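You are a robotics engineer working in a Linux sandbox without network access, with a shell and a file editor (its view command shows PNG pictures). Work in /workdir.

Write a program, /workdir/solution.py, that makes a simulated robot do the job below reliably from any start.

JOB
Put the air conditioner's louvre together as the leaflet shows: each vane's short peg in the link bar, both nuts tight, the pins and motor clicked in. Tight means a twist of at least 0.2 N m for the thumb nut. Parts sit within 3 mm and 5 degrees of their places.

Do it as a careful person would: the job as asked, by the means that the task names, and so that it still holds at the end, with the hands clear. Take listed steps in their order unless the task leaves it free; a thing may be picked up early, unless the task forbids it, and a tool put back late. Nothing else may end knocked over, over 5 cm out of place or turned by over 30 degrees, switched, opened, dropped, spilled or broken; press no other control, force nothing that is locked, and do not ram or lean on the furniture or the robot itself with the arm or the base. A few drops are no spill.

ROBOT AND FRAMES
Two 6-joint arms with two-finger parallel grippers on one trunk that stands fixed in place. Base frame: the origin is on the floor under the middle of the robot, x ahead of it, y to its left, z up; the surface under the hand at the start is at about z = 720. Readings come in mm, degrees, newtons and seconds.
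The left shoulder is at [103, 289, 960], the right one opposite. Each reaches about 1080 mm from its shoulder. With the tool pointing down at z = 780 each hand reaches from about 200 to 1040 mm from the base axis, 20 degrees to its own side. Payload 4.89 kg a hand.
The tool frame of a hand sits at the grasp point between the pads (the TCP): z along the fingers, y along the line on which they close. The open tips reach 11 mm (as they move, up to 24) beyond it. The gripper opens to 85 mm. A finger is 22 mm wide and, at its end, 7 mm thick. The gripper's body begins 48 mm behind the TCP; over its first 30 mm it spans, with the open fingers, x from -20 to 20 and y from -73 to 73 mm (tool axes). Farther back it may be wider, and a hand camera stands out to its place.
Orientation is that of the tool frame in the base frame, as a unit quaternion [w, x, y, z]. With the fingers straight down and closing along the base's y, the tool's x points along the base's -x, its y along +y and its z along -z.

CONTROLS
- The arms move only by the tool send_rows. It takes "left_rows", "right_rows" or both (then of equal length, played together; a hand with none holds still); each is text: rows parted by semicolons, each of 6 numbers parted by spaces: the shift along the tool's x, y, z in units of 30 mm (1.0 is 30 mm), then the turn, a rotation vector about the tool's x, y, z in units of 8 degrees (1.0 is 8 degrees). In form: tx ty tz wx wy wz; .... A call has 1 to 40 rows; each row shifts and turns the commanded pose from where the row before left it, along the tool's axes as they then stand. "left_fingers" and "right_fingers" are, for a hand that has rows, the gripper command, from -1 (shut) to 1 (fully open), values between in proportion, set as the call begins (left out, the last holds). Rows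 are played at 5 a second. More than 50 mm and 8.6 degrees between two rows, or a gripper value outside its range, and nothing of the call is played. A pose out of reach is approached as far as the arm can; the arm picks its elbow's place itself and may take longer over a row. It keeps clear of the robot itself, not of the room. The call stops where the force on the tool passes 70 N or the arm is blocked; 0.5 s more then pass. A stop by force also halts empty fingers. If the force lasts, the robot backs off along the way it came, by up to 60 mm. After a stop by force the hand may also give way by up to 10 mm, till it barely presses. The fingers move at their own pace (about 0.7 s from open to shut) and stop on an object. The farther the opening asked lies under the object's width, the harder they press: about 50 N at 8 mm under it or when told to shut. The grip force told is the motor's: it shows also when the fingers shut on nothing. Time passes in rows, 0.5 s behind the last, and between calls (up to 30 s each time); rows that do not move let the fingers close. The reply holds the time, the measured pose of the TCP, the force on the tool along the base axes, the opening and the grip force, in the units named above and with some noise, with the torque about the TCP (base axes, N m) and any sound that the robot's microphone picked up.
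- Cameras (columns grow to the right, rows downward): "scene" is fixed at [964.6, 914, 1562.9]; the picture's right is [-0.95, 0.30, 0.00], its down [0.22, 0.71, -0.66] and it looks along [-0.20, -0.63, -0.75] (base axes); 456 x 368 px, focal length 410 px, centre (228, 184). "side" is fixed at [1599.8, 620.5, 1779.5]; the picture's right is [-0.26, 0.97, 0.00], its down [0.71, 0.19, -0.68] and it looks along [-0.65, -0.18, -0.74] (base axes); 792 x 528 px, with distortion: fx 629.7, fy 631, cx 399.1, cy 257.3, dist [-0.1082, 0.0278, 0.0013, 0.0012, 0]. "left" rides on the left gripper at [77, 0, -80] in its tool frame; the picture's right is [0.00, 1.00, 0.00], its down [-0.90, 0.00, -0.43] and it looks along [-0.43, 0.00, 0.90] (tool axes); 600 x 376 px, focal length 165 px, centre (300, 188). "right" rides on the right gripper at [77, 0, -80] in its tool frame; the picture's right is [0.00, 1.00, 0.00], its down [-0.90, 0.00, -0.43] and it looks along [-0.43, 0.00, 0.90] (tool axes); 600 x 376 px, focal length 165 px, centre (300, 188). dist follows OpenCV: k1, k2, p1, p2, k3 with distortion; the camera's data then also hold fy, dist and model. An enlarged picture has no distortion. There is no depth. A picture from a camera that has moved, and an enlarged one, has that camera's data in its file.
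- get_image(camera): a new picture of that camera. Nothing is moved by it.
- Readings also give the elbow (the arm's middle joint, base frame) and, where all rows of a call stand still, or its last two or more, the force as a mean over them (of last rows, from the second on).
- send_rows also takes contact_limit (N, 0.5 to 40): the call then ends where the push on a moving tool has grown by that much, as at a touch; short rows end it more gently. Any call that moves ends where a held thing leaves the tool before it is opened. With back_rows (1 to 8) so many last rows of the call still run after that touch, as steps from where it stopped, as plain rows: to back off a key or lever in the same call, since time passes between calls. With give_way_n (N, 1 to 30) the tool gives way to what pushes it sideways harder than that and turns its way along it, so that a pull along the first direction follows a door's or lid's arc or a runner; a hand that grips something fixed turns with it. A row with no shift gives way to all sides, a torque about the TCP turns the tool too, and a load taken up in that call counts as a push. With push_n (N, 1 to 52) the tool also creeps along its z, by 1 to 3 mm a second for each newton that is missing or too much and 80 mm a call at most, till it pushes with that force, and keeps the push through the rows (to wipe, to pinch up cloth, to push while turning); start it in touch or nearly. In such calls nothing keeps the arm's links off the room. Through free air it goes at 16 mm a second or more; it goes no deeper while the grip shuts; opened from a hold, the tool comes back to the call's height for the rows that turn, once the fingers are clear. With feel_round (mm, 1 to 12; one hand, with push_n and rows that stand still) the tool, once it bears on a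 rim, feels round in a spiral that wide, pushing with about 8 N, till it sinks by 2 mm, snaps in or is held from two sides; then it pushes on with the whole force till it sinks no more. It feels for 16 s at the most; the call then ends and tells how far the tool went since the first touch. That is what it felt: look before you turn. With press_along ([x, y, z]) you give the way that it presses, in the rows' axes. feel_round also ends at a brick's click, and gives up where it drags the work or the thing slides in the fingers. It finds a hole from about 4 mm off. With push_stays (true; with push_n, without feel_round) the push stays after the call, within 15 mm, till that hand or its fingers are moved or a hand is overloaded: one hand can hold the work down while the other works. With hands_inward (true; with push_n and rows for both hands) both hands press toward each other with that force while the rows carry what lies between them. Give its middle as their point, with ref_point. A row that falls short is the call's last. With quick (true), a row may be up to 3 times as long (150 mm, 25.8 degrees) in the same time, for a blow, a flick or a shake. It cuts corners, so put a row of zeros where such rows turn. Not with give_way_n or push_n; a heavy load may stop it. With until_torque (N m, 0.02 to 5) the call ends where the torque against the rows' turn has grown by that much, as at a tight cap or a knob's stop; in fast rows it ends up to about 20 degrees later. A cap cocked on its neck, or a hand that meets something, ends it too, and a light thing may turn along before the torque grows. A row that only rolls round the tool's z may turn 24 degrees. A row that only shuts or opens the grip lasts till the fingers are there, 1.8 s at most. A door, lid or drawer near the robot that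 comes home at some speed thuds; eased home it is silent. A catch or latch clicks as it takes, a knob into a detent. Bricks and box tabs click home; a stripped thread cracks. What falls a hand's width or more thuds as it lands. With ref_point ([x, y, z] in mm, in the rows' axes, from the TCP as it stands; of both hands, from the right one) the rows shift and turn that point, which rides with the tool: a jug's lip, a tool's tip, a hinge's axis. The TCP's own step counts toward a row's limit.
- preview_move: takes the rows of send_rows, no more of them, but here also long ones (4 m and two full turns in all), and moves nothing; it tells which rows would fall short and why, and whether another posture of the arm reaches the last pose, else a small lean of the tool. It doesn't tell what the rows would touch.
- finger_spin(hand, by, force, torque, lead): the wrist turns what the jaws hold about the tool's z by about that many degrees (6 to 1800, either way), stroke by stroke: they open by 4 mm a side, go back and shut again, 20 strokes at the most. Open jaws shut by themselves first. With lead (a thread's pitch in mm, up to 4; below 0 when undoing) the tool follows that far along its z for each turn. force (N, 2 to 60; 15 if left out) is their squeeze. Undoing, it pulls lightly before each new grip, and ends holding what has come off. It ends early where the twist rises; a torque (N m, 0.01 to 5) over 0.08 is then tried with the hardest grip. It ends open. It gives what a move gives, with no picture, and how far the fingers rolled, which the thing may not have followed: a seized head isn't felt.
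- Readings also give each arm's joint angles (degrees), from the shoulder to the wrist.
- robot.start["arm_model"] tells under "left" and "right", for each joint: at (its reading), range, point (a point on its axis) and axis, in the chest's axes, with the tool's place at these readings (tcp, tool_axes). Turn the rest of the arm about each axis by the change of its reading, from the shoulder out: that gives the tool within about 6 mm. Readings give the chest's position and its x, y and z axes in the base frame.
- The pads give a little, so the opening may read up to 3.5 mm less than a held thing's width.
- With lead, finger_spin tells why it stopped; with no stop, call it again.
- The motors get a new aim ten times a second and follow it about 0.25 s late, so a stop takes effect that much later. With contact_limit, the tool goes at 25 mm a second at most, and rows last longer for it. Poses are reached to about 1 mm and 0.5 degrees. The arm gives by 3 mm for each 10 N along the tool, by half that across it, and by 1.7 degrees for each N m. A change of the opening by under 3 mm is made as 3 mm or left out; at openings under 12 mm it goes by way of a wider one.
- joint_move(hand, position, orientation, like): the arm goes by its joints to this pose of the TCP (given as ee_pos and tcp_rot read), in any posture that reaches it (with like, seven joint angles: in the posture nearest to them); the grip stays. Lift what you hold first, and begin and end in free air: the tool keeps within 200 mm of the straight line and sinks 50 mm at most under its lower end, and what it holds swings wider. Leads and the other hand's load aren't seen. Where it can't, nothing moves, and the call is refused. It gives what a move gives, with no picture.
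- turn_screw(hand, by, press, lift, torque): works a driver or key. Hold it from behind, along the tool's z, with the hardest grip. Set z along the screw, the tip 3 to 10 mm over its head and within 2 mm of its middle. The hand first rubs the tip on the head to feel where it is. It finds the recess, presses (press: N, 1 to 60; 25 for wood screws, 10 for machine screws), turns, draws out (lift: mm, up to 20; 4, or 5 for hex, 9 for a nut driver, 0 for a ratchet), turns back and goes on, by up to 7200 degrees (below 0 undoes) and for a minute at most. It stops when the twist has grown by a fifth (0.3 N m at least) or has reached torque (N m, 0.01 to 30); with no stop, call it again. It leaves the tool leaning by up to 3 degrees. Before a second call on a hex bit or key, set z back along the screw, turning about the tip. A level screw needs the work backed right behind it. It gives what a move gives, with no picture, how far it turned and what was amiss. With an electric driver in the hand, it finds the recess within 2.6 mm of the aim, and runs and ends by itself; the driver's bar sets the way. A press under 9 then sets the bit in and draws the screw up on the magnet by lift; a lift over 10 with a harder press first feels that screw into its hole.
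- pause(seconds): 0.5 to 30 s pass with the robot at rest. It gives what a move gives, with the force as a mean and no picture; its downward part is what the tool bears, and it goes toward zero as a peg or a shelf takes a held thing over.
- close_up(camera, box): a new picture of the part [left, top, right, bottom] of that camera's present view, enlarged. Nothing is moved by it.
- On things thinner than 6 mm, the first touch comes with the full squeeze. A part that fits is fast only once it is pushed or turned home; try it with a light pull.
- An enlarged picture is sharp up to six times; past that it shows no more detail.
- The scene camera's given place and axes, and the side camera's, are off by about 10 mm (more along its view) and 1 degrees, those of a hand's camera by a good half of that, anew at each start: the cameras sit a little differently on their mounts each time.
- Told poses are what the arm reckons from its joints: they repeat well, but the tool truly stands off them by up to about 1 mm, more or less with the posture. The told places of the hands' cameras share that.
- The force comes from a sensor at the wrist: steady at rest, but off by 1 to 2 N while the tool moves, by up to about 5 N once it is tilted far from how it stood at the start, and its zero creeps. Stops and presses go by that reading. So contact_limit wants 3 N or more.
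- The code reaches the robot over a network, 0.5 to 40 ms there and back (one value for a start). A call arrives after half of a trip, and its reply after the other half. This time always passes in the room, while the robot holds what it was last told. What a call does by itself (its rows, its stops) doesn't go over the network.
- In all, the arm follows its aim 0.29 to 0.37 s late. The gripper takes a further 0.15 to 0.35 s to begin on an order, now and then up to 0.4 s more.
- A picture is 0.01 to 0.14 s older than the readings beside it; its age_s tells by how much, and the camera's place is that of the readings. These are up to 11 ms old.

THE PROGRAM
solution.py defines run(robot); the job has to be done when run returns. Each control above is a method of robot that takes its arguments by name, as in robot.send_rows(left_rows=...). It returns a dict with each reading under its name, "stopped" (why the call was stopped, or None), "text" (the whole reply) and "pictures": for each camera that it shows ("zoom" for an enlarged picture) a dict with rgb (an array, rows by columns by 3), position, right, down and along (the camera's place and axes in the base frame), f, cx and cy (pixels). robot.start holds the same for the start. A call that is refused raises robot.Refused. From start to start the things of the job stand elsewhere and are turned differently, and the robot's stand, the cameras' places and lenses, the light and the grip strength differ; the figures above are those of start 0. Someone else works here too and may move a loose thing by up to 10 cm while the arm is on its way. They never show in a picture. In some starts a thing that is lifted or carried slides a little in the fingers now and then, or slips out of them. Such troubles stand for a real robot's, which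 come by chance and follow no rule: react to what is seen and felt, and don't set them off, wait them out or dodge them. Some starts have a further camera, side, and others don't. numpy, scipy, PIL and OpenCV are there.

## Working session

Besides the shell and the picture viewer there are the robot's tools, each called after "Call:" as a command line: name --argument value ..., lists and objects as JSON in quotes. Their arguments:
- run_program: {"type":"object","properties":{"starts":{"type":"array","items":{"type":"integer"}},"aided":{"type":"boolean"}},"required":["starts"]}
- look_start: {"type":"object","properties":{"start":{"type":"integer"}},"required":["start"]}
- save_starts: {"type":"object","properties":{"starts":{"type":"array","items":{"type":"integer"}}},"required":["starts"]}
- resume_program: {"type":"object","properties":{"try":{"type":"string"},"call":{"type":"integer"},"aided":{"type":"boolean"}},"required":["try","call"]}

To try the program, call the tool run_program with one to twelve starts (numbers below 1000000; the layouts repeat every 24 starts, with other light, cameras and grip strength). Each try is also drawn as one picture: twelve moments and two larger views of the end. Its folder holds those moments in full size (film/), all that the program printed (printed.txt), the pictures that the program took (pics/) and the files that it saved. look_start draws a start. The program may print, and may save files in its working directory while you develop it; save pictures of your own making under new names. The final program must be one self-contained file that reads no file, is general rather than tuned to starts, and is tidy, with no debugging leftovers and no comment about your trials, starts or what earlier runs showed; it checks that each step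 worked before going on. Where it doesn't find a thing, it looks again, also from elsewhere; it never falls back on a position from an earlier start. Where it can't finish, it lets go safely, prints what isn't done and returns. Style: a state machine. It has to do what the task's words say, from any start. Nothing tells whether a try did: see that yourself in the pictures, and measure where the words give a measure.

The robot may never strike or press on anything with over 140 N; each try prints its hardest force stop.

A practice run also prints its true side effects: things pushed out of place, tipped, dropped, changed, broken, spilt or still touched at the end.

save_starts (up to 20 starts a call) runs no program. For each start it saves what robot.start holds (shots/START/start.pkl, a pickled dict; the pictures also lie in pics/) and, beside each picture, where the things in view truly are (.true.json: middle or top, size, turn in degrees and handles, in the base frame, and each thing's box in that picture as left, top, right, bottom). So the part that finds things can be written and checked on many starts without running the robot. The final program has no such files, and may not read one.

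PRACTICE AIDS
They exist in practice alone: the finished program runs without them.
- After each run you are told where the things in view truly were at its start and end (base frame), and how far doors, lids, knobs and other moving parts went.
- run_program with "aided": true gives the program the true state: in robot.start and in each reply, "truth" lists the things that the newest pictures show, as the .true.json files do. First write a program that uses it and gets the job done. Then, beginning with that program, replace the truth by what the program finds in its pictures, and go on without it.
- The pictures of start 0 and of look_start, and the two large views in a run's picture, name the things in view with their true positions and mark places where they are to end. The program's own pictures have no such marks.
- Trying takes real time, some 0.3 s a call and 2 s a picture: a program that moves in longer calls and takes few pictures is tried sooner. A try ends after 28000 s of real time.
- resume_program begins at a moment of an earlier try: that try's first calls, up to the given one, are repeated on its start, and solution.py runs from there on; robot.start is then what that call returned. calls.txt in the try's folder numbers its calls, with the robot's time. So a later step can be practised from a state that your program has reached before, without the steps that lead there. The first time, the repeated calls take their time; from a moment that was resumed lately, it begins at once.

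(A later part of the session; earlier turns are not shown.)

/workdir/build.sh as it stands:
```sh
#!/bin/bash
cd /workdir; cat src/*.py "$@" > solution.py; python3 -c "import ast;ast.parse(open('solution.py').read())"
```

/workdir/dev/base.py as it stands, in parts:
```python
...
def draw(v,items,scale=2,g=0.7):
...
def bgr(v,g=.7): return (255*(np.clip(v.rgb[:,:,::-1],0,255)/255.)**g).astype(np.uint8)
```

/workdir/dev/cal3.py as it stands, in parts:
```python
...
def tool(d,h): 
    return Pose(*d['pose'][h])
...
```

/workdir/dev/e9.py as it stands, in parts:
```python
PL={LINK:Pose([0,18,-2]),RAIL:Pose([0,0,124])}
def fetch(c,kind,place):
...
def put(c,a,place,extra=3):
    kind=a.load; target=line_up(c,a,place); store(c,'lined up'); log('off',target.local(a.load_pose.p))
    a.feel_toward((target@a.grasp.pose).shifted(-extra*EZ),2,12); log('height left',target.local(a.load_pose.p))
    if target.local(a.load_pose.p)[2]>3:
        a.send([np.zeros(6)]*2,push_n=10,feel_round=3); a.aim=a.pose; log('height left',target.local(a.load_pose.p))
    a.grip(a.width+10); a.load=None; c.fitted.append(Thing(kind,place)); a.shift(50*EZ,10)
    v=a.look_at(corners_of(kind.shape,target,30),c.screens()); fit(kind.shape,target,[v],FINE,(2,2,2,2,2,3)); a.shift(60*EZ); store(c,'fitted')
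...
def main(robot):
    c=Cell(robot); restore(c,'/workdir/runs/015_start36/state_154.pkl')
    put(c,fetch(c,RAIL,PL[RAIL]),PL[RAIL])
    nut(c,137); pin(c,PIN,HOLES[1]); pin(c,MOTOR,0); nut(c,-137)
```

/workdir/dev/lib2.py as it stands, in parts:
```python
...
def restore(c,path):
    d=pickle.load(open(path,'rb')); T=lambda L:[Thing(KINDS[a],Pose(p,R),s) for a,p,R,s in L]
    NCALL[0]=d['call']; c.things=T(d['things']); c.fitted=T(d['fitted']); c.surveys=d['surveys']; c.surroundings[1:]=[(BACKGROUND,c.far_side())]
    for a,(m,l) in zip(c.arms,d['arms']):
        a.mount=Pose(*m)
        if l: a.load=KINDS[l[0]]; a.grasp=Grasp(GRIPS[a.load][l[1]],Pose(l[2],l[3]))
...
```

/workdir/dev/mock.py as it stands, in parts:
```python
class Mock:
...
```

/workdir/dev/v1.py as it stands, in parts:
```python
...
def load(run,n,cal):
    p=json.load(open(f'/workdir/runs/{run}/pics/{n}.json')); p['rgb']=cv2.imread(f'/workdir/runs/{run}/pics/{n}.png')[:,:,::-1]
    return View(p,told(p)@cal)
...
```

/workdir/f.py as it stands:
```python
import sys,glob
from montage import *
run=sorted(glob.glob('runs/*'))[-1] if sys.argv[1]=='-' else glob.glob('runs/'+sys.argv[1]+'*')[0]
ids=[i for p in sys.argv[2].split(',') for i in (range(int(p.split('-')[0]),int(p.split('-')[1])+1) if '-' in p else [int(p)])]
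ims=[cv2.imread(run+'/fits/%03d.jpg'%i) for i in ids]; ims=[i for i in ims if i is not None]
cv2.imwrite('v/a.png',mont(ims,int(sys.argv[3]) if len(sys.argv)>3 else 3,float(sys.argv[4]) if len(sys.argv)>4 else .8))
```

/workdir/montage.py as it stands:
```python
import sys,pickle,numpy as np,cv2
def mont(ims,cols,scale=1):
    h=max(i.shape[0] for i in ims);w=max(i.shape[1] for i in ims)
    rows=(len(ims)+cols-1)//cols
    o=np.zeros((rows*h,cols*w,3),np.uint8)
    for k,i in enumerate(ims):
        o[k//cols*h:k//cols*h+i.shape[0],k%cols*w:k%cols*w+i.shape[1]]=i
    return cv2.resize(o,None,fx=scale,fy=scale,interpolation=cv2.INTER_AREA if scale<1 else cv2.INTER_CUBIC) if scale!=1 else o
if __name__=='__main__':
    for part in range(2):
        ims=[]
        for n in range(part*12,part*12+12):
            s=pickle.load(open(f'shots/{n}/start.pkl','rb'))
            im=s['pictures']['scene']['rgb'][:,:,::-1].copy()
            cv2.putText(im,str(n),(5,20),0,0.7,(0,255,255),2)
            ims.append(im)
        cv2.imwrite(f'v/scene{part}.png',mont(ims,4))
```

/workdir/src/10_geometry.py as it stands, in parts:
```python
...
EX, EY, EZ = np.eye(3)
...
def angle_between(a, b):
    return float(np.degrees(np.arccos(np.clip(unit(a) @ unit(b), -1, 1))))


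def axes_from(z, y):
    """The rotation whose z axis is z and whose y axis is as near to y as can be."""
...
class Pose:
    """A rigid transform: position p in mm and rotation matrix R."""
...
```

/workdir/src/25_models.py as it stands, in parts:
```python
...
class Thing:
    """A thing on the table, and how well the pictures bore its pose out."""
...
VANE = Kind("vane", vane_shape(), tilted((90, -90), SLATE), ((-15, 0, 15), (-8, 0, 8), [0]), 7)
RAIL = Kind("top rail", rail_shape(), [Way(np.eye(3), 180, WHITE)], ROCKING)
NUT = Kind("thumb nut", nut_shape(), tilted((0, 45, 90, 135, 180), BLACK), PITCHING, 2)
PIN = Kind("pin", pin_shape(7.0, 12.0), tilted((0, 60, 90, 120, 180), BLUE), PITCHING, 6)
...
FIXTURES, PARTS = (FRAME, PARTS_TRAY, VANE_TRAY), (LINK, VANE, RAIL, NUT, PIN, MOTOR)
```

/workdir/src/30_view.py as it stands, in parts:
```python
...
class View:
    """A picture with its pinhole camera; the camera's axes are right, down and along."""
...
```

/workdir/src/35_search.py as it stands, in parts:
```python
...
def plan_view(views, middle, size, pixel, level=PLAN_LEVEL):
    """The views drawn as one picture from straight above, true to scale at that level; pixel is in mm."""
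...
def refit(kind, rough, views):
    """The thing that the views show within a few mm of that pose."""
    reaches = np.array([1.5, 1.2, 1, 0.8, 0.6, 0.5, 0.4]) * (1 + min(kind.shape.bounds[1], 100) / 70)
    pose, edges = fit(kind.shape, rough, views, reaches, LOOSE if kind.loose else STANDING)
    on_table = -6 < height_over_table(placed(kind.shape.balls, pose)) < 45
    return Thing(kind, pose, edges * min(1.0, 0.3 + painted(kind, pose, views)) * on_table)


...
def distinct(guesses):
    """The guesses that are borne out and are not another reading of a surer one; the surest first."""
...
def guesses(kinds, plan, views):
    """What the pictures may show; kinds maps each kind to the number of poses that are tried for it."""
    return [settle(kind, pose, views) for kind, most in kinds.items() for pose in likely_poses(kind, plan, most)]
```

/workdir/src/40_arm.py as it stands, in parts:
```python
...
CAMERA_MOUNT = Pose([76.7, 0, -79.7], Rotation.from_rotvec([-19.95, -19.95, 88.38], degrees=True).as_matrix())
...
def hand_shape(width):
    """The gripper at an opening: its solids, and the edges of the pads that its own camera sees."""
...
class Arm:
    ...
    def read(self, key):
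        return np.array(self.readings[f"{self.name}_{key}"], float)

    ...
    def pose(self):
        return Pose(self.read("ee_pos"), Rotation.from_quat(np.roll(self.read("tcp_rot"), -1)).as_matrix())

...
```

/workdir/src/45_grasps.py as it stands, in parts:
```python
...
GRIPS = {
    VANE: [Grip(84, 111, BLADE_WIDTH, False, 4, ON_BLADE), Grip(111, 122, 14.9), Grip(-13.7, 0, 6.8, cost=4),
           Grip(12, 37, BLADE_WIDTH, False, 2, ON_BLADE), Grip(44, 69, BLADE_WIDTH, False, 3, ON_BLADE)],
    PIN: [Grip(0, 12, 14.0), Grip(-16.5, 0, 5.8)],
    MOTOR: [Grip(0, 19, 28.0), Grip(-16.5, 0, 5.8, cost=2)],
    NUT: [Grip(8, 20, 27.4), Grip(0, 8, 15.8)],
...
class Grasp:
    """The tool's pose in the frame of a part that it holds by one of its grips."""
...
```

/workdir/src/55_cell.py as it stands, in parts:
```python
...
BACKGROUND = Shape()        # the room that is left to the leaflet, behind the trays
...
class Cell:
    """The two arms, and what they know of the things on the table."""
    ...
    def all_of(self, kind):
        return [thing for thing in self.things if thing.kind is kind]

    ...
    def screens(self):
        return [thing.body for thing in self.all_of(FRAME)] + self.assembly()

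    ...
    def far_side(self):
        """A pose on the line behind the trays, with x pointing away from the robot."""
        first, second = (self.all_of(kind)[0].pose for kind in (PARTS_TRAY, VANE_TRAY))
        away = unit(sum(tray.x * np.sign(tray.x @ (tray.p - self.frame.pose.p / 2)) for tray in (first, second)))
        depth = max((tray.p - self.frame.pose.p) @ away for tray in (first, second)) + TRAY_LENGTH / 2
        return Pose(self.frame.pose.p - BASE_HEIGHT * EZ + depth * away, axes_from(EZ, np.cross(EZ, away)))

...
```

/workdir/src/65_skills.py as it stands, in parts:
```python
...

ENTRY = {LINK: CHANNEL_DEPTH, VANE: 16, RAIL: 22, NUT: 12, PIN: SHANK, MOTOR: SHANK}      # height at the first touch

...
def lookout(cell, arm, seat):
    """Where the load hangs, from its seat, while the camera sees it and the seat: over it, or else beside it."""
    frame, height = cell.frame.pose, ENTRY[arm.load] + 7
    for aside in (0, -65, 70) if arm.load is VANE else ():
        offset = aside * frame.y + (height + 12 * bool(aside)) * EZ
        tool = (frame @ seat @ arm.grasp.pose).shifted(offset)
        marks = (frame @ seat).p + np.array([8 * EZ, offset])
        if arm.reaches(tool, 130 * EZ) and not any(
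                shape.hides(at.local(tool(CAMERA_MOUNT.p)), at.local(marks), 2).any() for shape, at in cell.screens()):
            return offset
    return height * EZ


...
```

View /workdir/v/a.png

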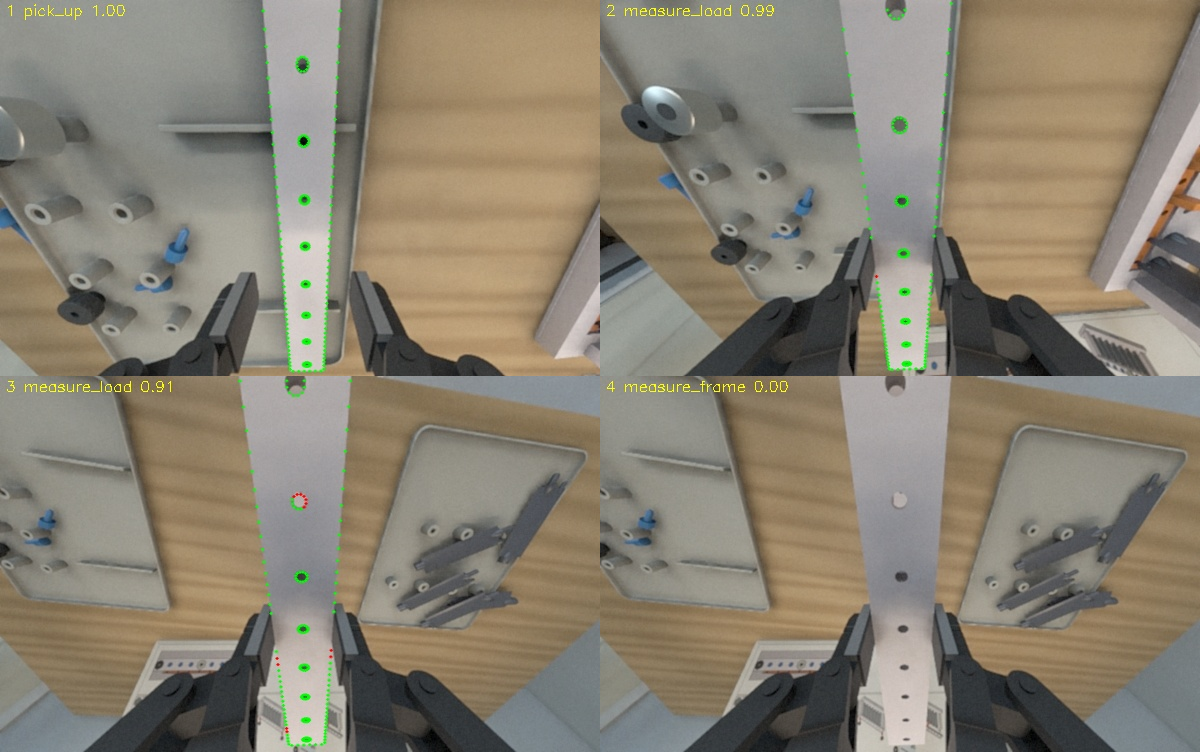

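```bash
cd /workdir && python3 - <<'E'
import re
p='src/65_skills.py'; s=open(p).read()
s=s.replace("for aside in (0, -65, 70) if arm.load is VANE else ():","for aside in {VANE: (0, -65, 70), RAIL: (-65, 70)}.get(arm.load, ()):")
s=s.replace("RAIL: 22, NUT","RAIL: 24, NUT")
open(p,'w').write(s)
p='dev/e9.py'; s=open(p).read()
s=s.replace("restore(c,'/workdir/runs/015_start36/state_154.pkl')\n    put(c,fetch(c,RAIL,PL[RAIL]),PL[RAIL])","restore(c,'/workdir/runs/016_start36/state_166.pkl')\n    put(c,c.arms[0],PL[RAIL])")
open(p,'w').write(s)
E
./build.sh dev/lib2.py dev/e9.py; tail -5 runs/016_start36/calls.txt | cut -c1-200
```

```text
164 319.7 s send_rows
165 321.1 s send_rows
166 321.1 s close_up
167 324.0 s send_rows
168 324.0 s close_up
```

Call:
resume_program --try "016_start36" --call 166

```text
start 36: the program ran to its end; ended at 555 s after 43 calls; force stops 0; side effects: none; picture: runs/017_start36/film.png
truly, at the start (base frame, mm): louvre frame middle [771.0, 234.0, 805.0], turned 142.0 degrees; link bar middle [536.0, -8.0, 748.0], turned -47.0 degrees; louvre vane middle [1090.0, 421.0, 733.0], turned 45.0 degrees; louvre vane middle [948.0, 423.0, 740.0], turned 129.0 degrees; louvre vane middle [854.0, 444.0, 730.0], turned 115.0 degrees; louvre vane middle [1000.0, 360.0, 743.0], turned 139.0 degrees; louvre vane middle [856.0, 513.0, 733.0], turned 135.0 degrees; louvre vane middle [979.0, 530.0, 732.0], turned 48.0 degrees; louvre vane middle [1074.0, 379.0, 742.0], turned 103.0 degrees; top rail middle [584.0, 37.0, 741.0], turned -47.0 degrees; thumb nut middle [486.0, -146.0, 734.0], turned 38.0 degrees; thumb nut middle [397.0, -46.0, 734.0], turned -5.0 degrees; pivot pin middle [367.0, 39.0, 731.0], turned -59.0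 degrees; pivot pin middle [516.0, -35.0, 731.0], turned -170.0 degrees; pivot pin middle [397.0, 100.0, 727.0], turned 154.0 degrees; pivot pin middle [436.0, 147.0, 727.0], turned 129.0 degrees
truly, at the end (base frame, mm): louvre frame middle [772.0, 242.0, 805.0], turned 145.0 degrees; link bar middle [762.0, 226.0, 748.0], turned 145.0 degrees; louvre vane middle [1090.0, 421.0, 733.0], turned 45.0 degrees; louvre vane middle [948.0, 423.0, 740.0], turned 129.0 degrees; louvre vane middle [825.0, 199.0, 797.0], turned 145.0 degrees; louvre vane middle [1000.0, 360.0, 743.0], turned 139.0 degrees; louvre vane middle [853.0, 179.0, 797.0], turned 146.0 degrees; louvre vane middle [979.0, 530.0, 732.0], turned 48.0 degrees; louvre vane middle [1074.0, 379.0, 742.0], turned 103.0 degrees; top rail middle [772.0, 242.0, 873.0], turned -35.0 degrees; thumb nut middle [660.0, 320.0, 888.0], turned -15.0 degrees; thumb nut middle [397.0, -46.0, 734.0], turned -5.0 degrees; pivot pin middle [367.0, 39.0, 731.0], turned -59.0 degrees; pivot pin middle [516.0, -35.0, 731.0], turned -170.0 degrees; pivot pin middle [397.0, 100.0, 727.0], turned 154.0 degrees; pivot pin middle [436.0, 147.0, 727.0], turned 129.0 degrees
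CRASH Setback('the pin is no longer where it was seen') pick_up:1503 < fetch:1640 < pin:1660 < main:1671 < run:1626
```

```bash
cd /workdir; cut -c1-420 runs/017_start36/log.txt; python3 f.py 017 1-16 4 .6
```

```text
[167] l send_r 12  [808.5 286.7 934.3] w34.1 F [ 0.4 -0.3 -0.6]   T 
[168]    fit#1 measure_load top rail q0.99 d [-0.22  0.03  0.24] [-0.73 -0.09 -0.04]
[168]    fit#2 measure_frame frame q0.97 d [ 0.06  0.03 -0.05] [-0. -0. -0.]
[169] l send_r 2  [808.7 286.3 932.5] w34.1 F [-0.4 -0.1 -0.2]   T 
[170]    fit#3 measure_load top rail q0.97 d [ 0.01  0.01 -0.02] [-0.33  0.03  0.  ]
[170]    fit#4 measure_frame frame q0.98 d [-0.26  0.38 -0.07] [-0.    0.   -0.02]
[171] l send_r 4  [769.3 235.  915.5] w34.1 F [ 0.5 -0.6 -0.6]   T 
[171] === state 171 lined up
[171] off [ 0.37  0.08 26.46]
[172] l send_r 15 {'contact_limit': 12} [769.4 234.9 888.4] w34.1 F [ 0.1 -0.1  2.9]   T 
[172] height left [ 0.3   0.02 -0.64]
[173] l send_r 4 {'left_fingers': 0.03764705882352937} [769.5 234.5 887.3] w44.4 F [ 0.4 -0.3  0.1]   T 
[174] l send_r 6  [769.8 234.7 936.9] w44.4 F [-0.1  0.   0.2]   T 
[175]    fit#5 put top rail q0.82 d [ 0.79  0.09 -0.38] [-0.08 -0.08  0.1 ]
[176] l send_r 2  [770.  234.4 996.1] w44.4 F [ 0.8 -0.3  0.1]   T 
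[176] === state 176 fitted
[177] l send_r 13  [418.8 460.1 998.9] w44.4 F [ 0.2 -0.4  0.2]   T 
[178] r send_r 9  [ 480.6 -207.6  910.4] w52.1 F [0.1 0.2 0.4]   T 
[180] r send_r 5  [ 485.  -127.1  920. ] w52.1 F [ 0.3  0.1 -0.3]   T 
[181] inspected [ 485.41 -145.77  731.92] 1 True
[181] pick left grip0 slant 0 tips [0.  0.  9.7] 40 21.40188331958732 [ 485.39 -145.11  733.26]
[182] r send_r 12  [ 418.  -458.9  998.3] w52.1 F [0.5 0.6 0.1]   T 
[183] l send_r 22 {'left_fingers': -0.05882352941176472} [ 484.1 -144.9  809.2] w40.3 F [ 0.3 -0.3  0.7]   T 
[184]    fit#6 pick_up thumb nut q0.98 d [-0.44  0.42  0.06] [-0.11  1.4   0.  ]
[185] l send_r 3  [ 483.5 -144.3  783.3] w40.3 F [ 0.3 -0.9 -0.3]   T 
[186] l send_r 10 {'contact_limit': 4.0} [ 483.8 -144.4  759.1] w40.3 F [-0.2 -0.5  0. ]   T 
[187] l send_r 4 {'left_fingers': -0.5905882352941176} [ 483.8 -144.4  759.1] w25.7 F [ 0.  -0.1 -0.4]   T 
[188] l send_r 5  [ 483.5 -144.2  779.1] w25.7 F [ 0.2 -0.5 -0.2]   T 
[189] l send_r 4  [ 483.4 -144.   823.8] w25.7 F [ 0.5 -1.3  0. ]   T 
[190]    fit#7 measure_load thumb nut q1.00 d [-1.4   0.36  1.49] [ 0.08 -0.48 -0.37]
[190] === state 190 picked
[191] l send_r 14  [660.2 319.3 949.8] w25.7 F [ 0.5 -0.3  0. ]   T 
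[192]    fit#8 measure_load thumb nut q0.97 d [-0.23 -0.06  0.2 ] [-0.16  0.17  0.22]
[192]    fit#9 measure_frame top rail q0.57 d [-0.13 -0.65 -0.11] [-0.    0.    0.07]
[193] l send_r 2  [659.5 320.1 933.8] w25.7 F [ 0.4  0.3 -0.4]   T 
[194]    fit#10 measure_load thumb nut q0.99 d [ 0.08  0.   -0.1 ] [ 0.15  0.3  -0.02]
[194]    fit#11 measure_frame top rail q0.67 d [ 0.29  0.02 -0.24] [-0.    0.   -0.02]
[195] l send_r 2  [659.4 320.1 928.6] w25.7 F [ 0.1 -0.2 -0.2]   T 
[195] === state 195 lined up
[196] l send_r 10 {'contact_limit': 5} [659.5 320.1 918.7] w25.7 F [ 0.7 -0.1  0.2] STOP row 9 (left hand): the force on the tool changed by as much as w  T 
[196] height left [ 0.12 -0.1   5.07]
[197] l finger 1 {'hand': 'left', 'by': 1080, 'lead': 1.0, 'torque': 0.3, 'force': 20} [659.  320.6 916.7] w38.9 F [ 0.  -0.4  0.6]  fingers rolled: 1010.0 | strokes: 7 T [0.04 0.01 0.05]
[197] height left [-0.82 -3.36  3.02]
[198] l finger 1 {'hand': 'left', 'by': 1080, 'lead': 1.0, 'torque': 0.3, 'force': 20} [658.3 320.3 914.7] w38.9 F [ 0.4  0.2 -0.2]  fingers rolled: 900.0 | strokes: 6 T [-0.02  0.07  0.03]
[198] height left [-0.59 -4.39  1.02]
[199] l finger 1 {'hand': 'left', 'by': 1080, 'lead': 1.0, 'torque': 0.3, 'force': 20} [658.8 320.4 914.1] w39.6 F [ 0.  -0.2 -0.2] STOP t the wrist rose to the torque asked for fingers rolled: 256.0 | strokes: 4 | stopped: the twist at the wrist rose to the torque asked for T [0.01 0.01 0.  ]
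[199] height left [-1.69 -0.62  0.44]
[200] l send_r 4 {'left_fingers': 0.05882352941176472} [658.8 320.4 914.1] w45.6 F [-0.2 -0.1  0.1]   T 
[201] l send_r 4  [658.3 320.5 954.3] w45.6 F [ 0.3 -0.1 -0.5]   T 
[202]    fit#12 nut thumb nut q0.96 d [-1.42 -2.62 -0.38] [ 0.42 -1.22  0.  ]
[202]    fit#13 measure_frame top rail q0.56 d [ 0.12 -0.7  -0.05] [ 0.   -0.    3.08]
[203] l send_r 1  [658.6 320.5 993.6] w45.6 F [-0.3 -0.2 -0.4]   T 
[203] === state 203 fitted
[204] l send_r 9  [461.7 115.4 914. ] w45.6 F [-0.2  0.8 -0.4]   T 
[206] l send_r 6  [518.4 167.2 870.9] w45.6 F [-1.2  0.   0.2]   T 
[207] inspected [400.37 107.55 734.92] 3 True
[207] pick left grip0 slant 0 tips [0.  0.  1.7] 27 29.46460191308555 [363.23  44.21 744.53]
[208] l send_r 14 {'left_fingers': -0.3647058823529412} [364.5  41.5 826.3] w27.6 F [ 0.1 -0.2 -0.2]   T 
[209]    fit#14 pick_up pin q0.26 d [0.15 0.22 0.02] [ 0.29 -0.45 -0.02]
[209] CRASH Setback('the pin is no longer where it was seen') pick_up:1503 < fetch:1640 < pin:1660 < main:1671 < run:1626
[209] wall 473 cpu 14[ WARN:0@0.033] global loadsave.cpp:275 findDecoder imread_('runs/017_start36/fits/015.jpg'): can't open/read file: check file path/integrity
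[ WARN:0@0.033] global loadsave.cpp:275 findDecoder imread_('runs/017_start36/fits/016.jpg'): can't open/read file: check file path/integrity
```

View /workdir/v/a.png

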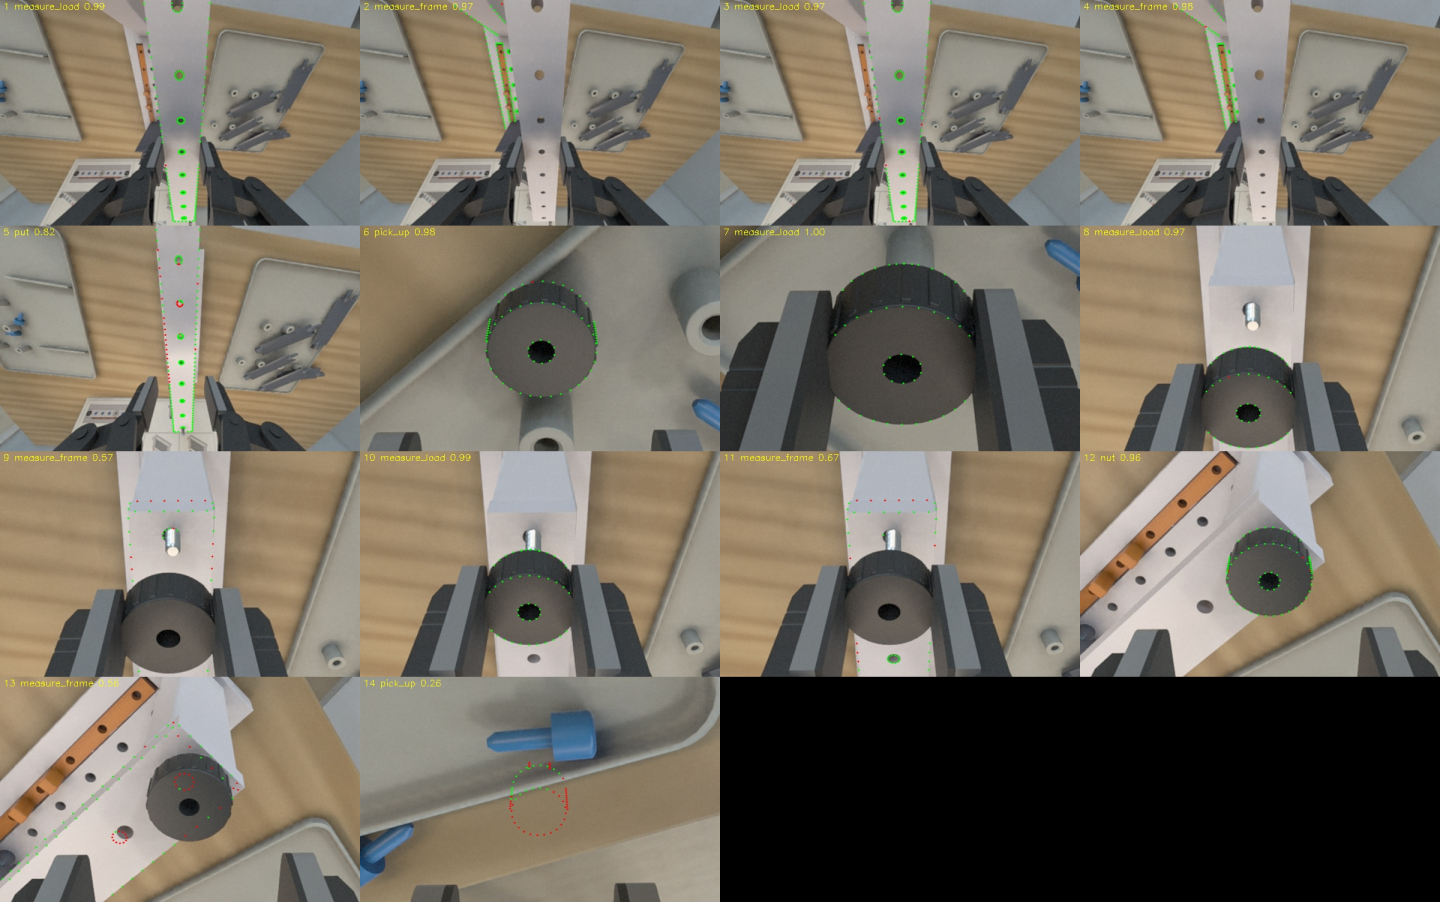

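```bash
cd /workdir && ls runs/017_start36 runs/017_start36/film runs/017_start36/pics | head -90; cat runs/017_start36/printed.txt | cut -c1-600; tail -16 runs/017_start36/calls.txt; cat dev/world.py dev/base.py dev/s1.py dev/s2.py dev/mock.py dev/truth.py
```

```text
runs/017_start36:
calls.txt
film
film.png
fits
log.txt
pics
printed.txt
solution.py
state_171.pkl
state_176.pkl
state_190.pkl
state_195.pkl
state_203.pkl

runs/017_start36/film:
00_300s.png
01_318s.png
02_318s.png
03_335s.png
04_354s.png
05_373s.png
06_373s.png
07_442s.png
08_504s.png
09_539s.png
10_539s.png
11_555s.png

runs/017_start36/pics:
203_zoom.json
203_zoom.png
205_zoom.json
205_zoom.png
207_zoom.json
207_zoom.png
212_zoom.json
212_zoom.png
217_zoom.json
217_zoom.png
219_zoom.json
219_zoom.png
223_zoom.json
223_zoom.png
229_zoom.json
229_zoom.png
231_zoom.json
231_zoom.png
234_zoom.json
234_zoom.png
245_zoom.json
245_zoom.png
248_zoom.json
248_zoom.png
250_zoom.json
250_zoom.png
252_zoom.json
252_zoom.png
CRASH Setback('the pin is no longer where it was seen') pick_up:1503 < fetch:1640 < pin:1660 < main:1671 < run:1626
194 373.3 s close_up
195 374.4 s send_rows
196 376.7 s send_rows
197 441.6 s finger_spin
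198 504.1 s finger_spin
199 539.4 s finger_spin
200 541.2 s send_rows
201 542.6 s send_rows
202 542.7 s close_up
203 543.5 s send_rows
204 546.0 s send_rows
205 546.0 s close_up
206 547.9 s send_rows
207 547.9 s close_up
208 554.8 s send_rows
209 554.9 s close_up
# a Cell built from the truth files, for planning tests
exec(open('/workdir/dev/base.py').read()); exec(open('/workdir/dev/truth.py').read()); exec(open('/workdir/dev/mock.py').read())
def from_run(run,n):
    D=loadS(run); V=[d['v'] for d in D if d['tag']=='s']; c=Cell(Mock(n)); it=iter(V)
    c.view_of=lambda *a,**k: next(it,V[-1])
    c.survey(); del c.view_of; return c
def dump(c): return [(t.kind.name,t.pose.p,t.pose.R,t.support) for t in c.things]
def undump(L,n):
    c=Cell(Mock(n)); K={k.name:k for k in FIXTURES+PARTS}; c.things=[Thing(K[a],Pose(p,R),s) for a,p,R,s in L]; c.surroundings[1:]=[(BACKGROUND,c.far_side())]; return c
def put(arm,tool,w=None):
    r=arm.readings; r[arm.name+'_ee_pos']=tool.p; r[arm.name+'_tcp_rot']=np.roll(Rotation.from_matrix(tool.R).as_quat(),1); r[arm.name+'_joint angles']=np.insert(arm.solve(tool),2,0)
    if w: r[arm.name+'_grip_width']=w
def desc(k,g): return 'grip%d slant %d tips %s'%(GRIPS[k].index(g.grip),angle_between(g.pose.z,-EZ),np.round(g.tips,1))
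CEN={'vane':(0,4.75,53),'pin':(0,0,-3.5),'thumb nut':(0,0,10),'link bar':(0,0,5.75),'top rail':(0,0,5),'frame':(0,0,61),'motor':(0,0,0)}
def err(t,n):
    if t.kind.name not in CEN: return None
    c=t.pose(CEN[t.kind.name]); T=[x for x in things(n) if t.kind.name in x['name'] and (t.kind.name!='frame' or 'vane' not in x['name'])]
    if not T: return None
    x=min(T,key=lambda x:np.linalg.norm(c-x['centre'])); e=c-x['centre']
    return (np.round(e,1).tolist(),round(angle_between(t.pose.z,EZ)-x['tilt'])) if np.linalg.norm(e)<15 else None
import pickle,sys,glob,time,json
for f in sorted(glob.glob('/workdir/src/*.py')): exec(compile(open(f).read(),f,'exec'))
np.set_printoptions(precision=2,suppress=True,linewidth=170)
def told(p):
    U,_,Vt=np.linalg.svd(np.column_stack([p['right'],p['down'],p['along']])); return Pose(p['position'],U@Vt)
def draw(v,items,scale=2,g=0.7):
    im=(255*(v.rgb[:,:,::-1]/255.)**g).astype(np.uint8); im=cv2.resize(im,None,fx=scale,fy=scale,interpolation=cv2.INTER_CUBIC)
    for shape,pose in items:
        m=v.match(shape,pose,0.5)
        for r in m:
            u=(v.project(r[:3])+0.5)*scale-0.5
            ok=r[8]>0.1 and abs(r[6])<0.35+0.8*r[7]
            cv2.circle(im,tuple(int(x) for x in np.round(u*8)),8,(0,255,0) if ok else (0,0,255),-1,cv2.LINE_AA,3)
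    return im
sys.path.insert(0,'/workdir'); from montage import mont
def joint_fit(make,par,free,poses,obs,cal,reaches,fitcal=True,pose_slack=None,perview=0):
    """obs: list of (view, hand, told pose, [object keys]); make(par)->dict of shapes"""
    hands=sorted(cal); keys=sorted(poses); nf=len(free)
    pv=[np.zeros(6) for _ in obs]
    N=nf+6*len(hands)+6*len(keys)+(6*len(obs) if perview else 0)
    for reach in reaches:
        S=make(par); Sd=[make({**par,k:par[k]+0.01}) for k in free]
        JJ=[];MM=[]
        for oi,(v,h,t,ks) in enumerate(obs):
            v.camera=(t@cal[h]).nudged(pv[oi])
            for k in ks:
                sh=S[k.split('#')[0]]; m=v.match(sh,poses[k],reach)
                if not len(m): continue
                J=np.zeros((len(m),N)); eye=poses[k].local(v.camera.p)
                P0=sh.outline(eye)[0]; idx=np.linalg.norm(poses[k].local(m[:,:3])[:,None]-P0,axis=2).argmin(1)
                for i,sd in enumerate(Sd):
                    P1=sd[k.split('#')[0]].outline(eye)[0]
                    if len(P1)==len(P0): J[:,i]=(((P1-P0)[idx]@poses[k].R.T)*m[:,3:6]).sum(1)/0.01
                o=nf+6*hands.index(h); J[:,o:o+6]=-twist_slopes(m,v.camera)
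                if perview: o=nf+6*len(hands)+6*len(keys)+6*oi; J[:,o:o+6]=-twist_slopes(m,v.camera)
                o=nf+6*len(hands)+6*keys.index(k); J[:,o:o+6]=twist_slopes(m,poses[k])
                JJ.append(J);MM.append(m)
        J=np.vstack(JJ);M=np.vstack(MM)
        sg=[1.0]*nf+([10]*3+[.03]*3 if fitcal else [1e-4]*3+[1e-7]*3)*len(hands)+(pose_slack or [10]*3+[.1]*3)*len(keys)
        pull=np.zeros(N)
        if perview: sg+=[perview*.1]*3*len(obs)*2; sg=np.array(sg); sg[N-6*len(obs):]=np.tile([perview*.1]*3+[perview*1e-4]*3,len(obs)); pull[N-6*len(obs):]=-np.concatenate(pv)
        st,info=robust_step(J,M,reach,pull,np.diag(1/np.array(sg)**2))
        par={**par,**{k:par[k]+st[i] for i,k in enumerate(free)}}
        for i,h in enumerate(hands): cal[h]=cal[h].nudged(st[nf+6*i:nf+6*i+6])
        for i,k in enumerate(keys): poses[k]=poses[k].nudged(st[nf+6*len(hands)+6*i:][:6])
        if perview:
            for i in range(len(obs)): pv[i]=pv[i]+st[nf+6*len(hands)+6*len(keys)+6*i:][:6]
    print('support',support(M),'mad',np.median(np.abs(M[M[:,8]>.5,6])))
    sd=np.sqrt(np.diag(np.linalg.inv(info)))
    print({k:'%.2f+-%.2f'%(par[k],sd[i]) for i,k in enumerate(free)})
    for h in hands: tw=Pose().twist_to(cal[h]); print(h,tw[:3],np.degrees(tw[3:]))
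    for k in keys: print(k,poses[k].p,Rotation.from_matrix(poses[k].R).as_euler('ZYX',degrees=True))
    if perview:
        for i in range(len(obs)): print(obs[i][1],pv[i][:3],np.degrees(pv[i][3:]))
    return par
def loadD(path):
    D=pickle.load(open(path,'rb'))
    for d in D:
        d['v']=View(d,Pose(*d['cam']),Pose(*d['tool']),[(hand_shape(round(d['w']*2)/2),Pose(*d['tool']))])
    return D
def tri(*obs):
    A=np.zeros((3,3));b=np.zeros(3)
    for v,px in obs:
        r=unit(v.rays(np.array(px,float))); M=np.eye(3)-np.outer(r,r); A+=M; b+=M@v.camera.p
    X=np.linalg.solve(A,b); return X
def dimfit(make,par,free,poses,views,reaches,perview=4,slack=None):
    obs=[(v,'c',v.camera,ks) for v,ks in views]
    cams=[v.camera for v,_ in views]
    par=joint_fit(make,par,free,poses,obs,dict(c=Pose()),reaches,fitcal=False,perview=perview,pose_slack=slack)
    S=make(par); ims=[draw(v,[(S[k.split('#')[0]],poses[k]) for k in ks],1.5) for v,ks in views]
    for (v,_),c in zip(views,cams): v.camera=c
    return par,ims
def loadS(run):
    M=pickle.load(open('/workdir/dev/mounts.pkl','rb')); D=loadD(run+'/data.pkl')
    for d in D:
        if (run,d.get('hand')) in M: d['v'].camera=d['v'].tool@Pose(*M[run,d['hand']])
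    return D
def bgr(v,g=.7): return (255*(np.clip(v.rgb[:,:,::-1],0,255)/255.)**g).astype(np.uint8)
exec(open('/workdir/dev/base.py').read()); exec(open('/workdir/dev/truth.py').read())
def overlay(plan,things,s=1):
    im=cv2.resize(bgr(plan),None,fx=s,fy=s,interpolation=cv2.INTER_CUBIC)
    for t in things:
        col=(0,255,0) if t.support>.7 else (0,255,255) if t.support>.55 else (0,0,255)
        P=t.pose(t.kind.shape.visible_outline(t.pose.local(plan.camera.p))[0])
        for u in (plan.project(P)+.5)*s-.5: cv2.circle(im,tuple(int(x) for x in np.round(u*8)),4,col,-1,cv2.LINE_AA,3)
    return im
def summary(T,ks): return ' | '.join(k.name.split()[-1]+' '+' '.join('%d'%(100*t.support) for t in [t for t in T if t.kind is k][:k.count+2]) for k in ks)
if __name__=='__main__':
  ims=[]
  for n in eval(sys.argv[1]):
    run=sorted(glob.glob(f'/workdir/runs/01[01]_start{n}')+glob.glob(f'/workdir/runs/012_start{n}'))[-1]
    D=loadS(run); V=[d['v'] for d in D if d['tag']=='s']
    t=time.time(); fx=find(dict.fromkeys(FIXTURES,4),plan_view(V,[720,130],[1000,1250],2.5),V); t1=time.time()
    plan=plan_view(V,[720,130],[1000,1250],1.5); P=find({k:4*k.count+4 for k in PARTS},plan,V)
    print(n,'%.1f %.1f'%(t1-t,time.time()-t1),summary(fx+P,FIXTURES+PARTS))
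    ims.append(overlay(plan,[t for k in FIXTURES+PARTS for t in [t for t in fx+P if t.kind is k][:k.count]]))
  cv2.imwrite('/workdir/v/a.png',mont(ims,3,1))
exec(open('/workdir/dev/s1.py').read().split("if __name__")[0])
D=loadD(sys.argv[1]+'/data.pkl')
V=[d['v'] for d in D if d['tag']=='s']
fx=distinct(guesses(dict.fromkeys(FIXTURES,4),plan_view(V,[720,130],[1000,1250],2.5),V))
plan=plan_view(V,[720,130],[1000,1250],1.5); P=distinct(guesses({k:4*k.count+4 for k in PARTS},plan,V))
print(summary(fx+P,FIXTURES+PARTS))
ims=[]
C=[d for d in D if d['tag'] in 'ab']
for a,b in zip(C[::2],C[1::2]):
    W=[a['v'],b['v']]; t=time.time()
    pl=plan_view(W,a['target'],[280,280],0.8)
    known=[t for t in fx+P if all(v.shows(t.middle[None])[0] for v in W)]
    G=[refit(t.kind,t.pose,W) for t in known]; t1=time.time()
    print('  known',[(k.kind.name[-4:],round(k.support,2),round(g.support,2),np.round(k.pose.gap_to(g.pose),1).tolist()) for k,g in zip(known,G)])
    N=guesses({k:k.count+3 for k in (VANE,NUT,PIN,MOTOR)},pl,W)
    T=distinct(G+N); print('%.1f %.1f'%(t1-t,time.time()-t1),summary(T,FIXTURES+PARTS))
    ims.append(draw(W[0],[t.body for t in T],1))
cv2.imwrite('v/a.png',mont(ims,3,0.9))
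class Mock:
    def __init__(s,n=0):
        s.start={k:v for k,v in pickle.load(open(f'/workdir/shots/{n%24}/start.pkl','rb')).items() if k!='pictures'}; s.rd=dict(s.start); s.rows=0; s.calls=0
        s.arms={h:Arm(None,h,s.rd) for h in('left','right')}
    class Refused(Exception): pass
    def send_rows(s,**k):
        s.calls+=1
        for h,a in s.arms.items():
            if h+'_rows' in k:
                P=a.pose; q=a.joints
                for r in k[h+'_rows'].split(';'):
                    t=np.array(r.split(),float); s.rows+=1
                    assert np.linalg.norm(t[:3])*30<50 and (np.linalg.norm(t[3:])*8<8.6 or (np.linalg.norm(t[3:5])<1e-3 and abs(t[5])*8<=24)),t
                    P=P.nudged(t*np.repeat([30,np.radians(8)],3)); q1=a.solve(P)
                    if q1 is not None: q=q1
                    else: print('   mock: no ik on the way',h,q)
                s.rd[h+'_ee_pos']=P.p; s.rd[h+'_tcp_rot']=np.roll(Rotation.from_matrix(P.R).as_quat(),1); s.rd[h+'_joint angles']=np.insert(q,2,0)
                if h+'_fingers' in k: s.rd[h+'_grip_width']=(k[h+'_fingers']+1)*42.5
        return dict(s.rd,stopped=None,text='')
    def close_up(s,camera,box):
        c=s.arms[camera].pose@CAMERA_MOUNT; z=600/(box[2]-box[0])
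        return dict(pictures=dict(zoom=dict(rgb=np.full((376,600,3),100,np.uint8),f=165.2*z,cx=(300-box[0])*z,cy=(188-box[1])*z,along=c.z,down=c.y)))
import json,glob
def things(n):
    best=[]
    for f in glob.glob(f'/workdir/shots/{n%24}/pics/*.true.json'):
        t=json.load(open(f))['things']
        if len(t)>len(best): best=t
    return best
```

View /workdir/runs/017_start36/film.png

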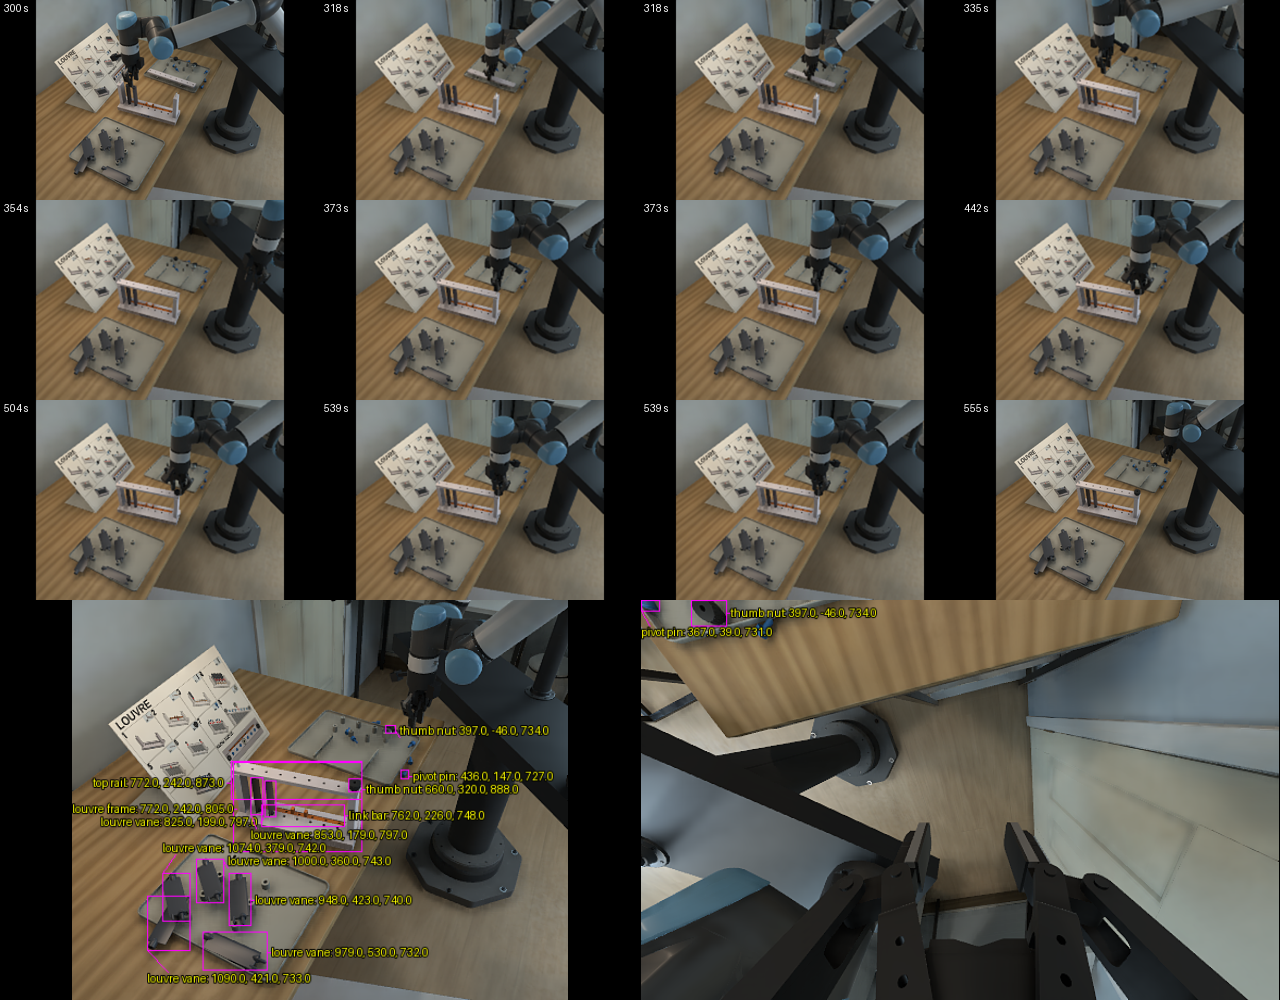

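```bash
cd /workdir && cat runs/017_start36/pics/248_zoom.json | head -30; cat > dev/pv.py <<'E'
# rebuild views and cells from a run's folder
exec(open('/workdir/dev/world.py').read())
KINDS={k.name:k for k in FIXTURES+PARTS}
def cell_from(path,n=0):
    c=Cell(Mock(n)); d=pickle.load(open(path,'rb')); T=lambda L:[Thing(KINDS[a],Pose(p,R),s) for a,p,R,s in L]
    c.things=T(d['things']); c.fitted=T(d['fitted']); c.surveys=d['surveys']; c.surroundings[1:]=[(BACKGROUND,c.far_side())]
    for a,(m,l) in zip(c.arms,d['arms']):
        a.mount=Pose(*m)
        if l: a.load=KINDS[l[0]]; a.grasp=Grasp(GRIPS[a.load][l[1]],Pose(l[2],l[3]))
    return c
def pic(f,arm,w=50,screens=()):
    j=json.load(open(f[:-4]+'.json')); j['rgb']=cv2.imread(f)[:,:,::-1].copy()
    R=axes_from(np.array(j['along']),np.array(j['down']))@CAMERA_MOUNT.R.T; tool=Pose(np.array(j['position'])-R@CAMERA_MOUNT.p,R)
    return View(j,tool@arm.mount,tool,[(hand_shape(w),tool),*screens])
def show(T): 
    for t in T: print('  ',t.kind.name,t.middle,'tilt %d'%angle_between(t.pose.z,EZ),'%.2f'%t.support)
E
cat > dev/t3.py <<'E'
exec(open('/workdir/dev/pv.py').read())
R='/workdir/runs/017_start36/'; c=cell_from(R+'state_203.pkl',36); show(c.all_of(PIN))
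V=[pic(R+'pics/%d_zoom.png'%i,c.arms[0],45.5,c.screens()) for i in (248,250)]
target=np.array([400.37,107.55,734.92]); pl=plan_view(V,target,[280,280],0.8)
G=guesses({PIN:8},pl,V); show(G); G2=[refit(PIN,t.pose,V) for t in c.all_of(PIN)]; show(G2)
T=distinct(G+G2)
cv2.imwrite('v/a.png',mont([draw(v,[t.body for t in T],1) for v in V]+[bgr(pl)],3,1))
E
python3 dev/t3.py
```

```text
{"position": [398.7, 107.8, 1004.5], "right": [-0.1247, 0.9922, -0.0024], "down": [0.9522, 0.1203, 0.281], "along": [0.279, 0.0327, -0.9597], "f": 453.1, "cx": 305.9, "cy": 320.3, "age_s": 0.03}   pin [516.34 -90.57 730.95] tilt 88 0.94
   pin [400.37 107.55 734.92] tilt 7 0.92
   pin [515.48 -32.17 730.65] tilt 89 0.91
   pin [ 421.25 -107.66  727.67] tilt 88 0.88
   pin [433.58 145.72 727.11] tilt 90 0.87
   pin [367.82  40.87 729.65] tilt 88 0.86
   pin [448.4  156.15 748.12] tilt 7 0.34
   pin [362.56  44.25 744.08] tilt 3 0.54
   pin [442.57 153.29 738.09] tilt 173 0.64
   pin [367.69  41.24 731.15] tilt 89 0.98
   pin [360.49  38.05 746.63] tilt 177 0.51
   pin [432.54 145.82 726.76] tilt 89 0.87
   pin [432.56 145.85 726.84] tilt 89 0.88
   pin [367.69  41.23 731.12] tilt 89 0.98
   pin [516.34 -90.57 730.95] tilt 88 0.00
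   pin [400.39 106.19 744.03] tilt 7 0.43
   pin [518.22 -35.83 721.64] tilt 89 0.97
   pin [ 421.25 -107.66  727.67] tilt 88 0.00
   pin [432.51 145.8  726.81] tilt 89 0.88
   pin [367.69  41.24 731.13] tilt 89 0.98
```

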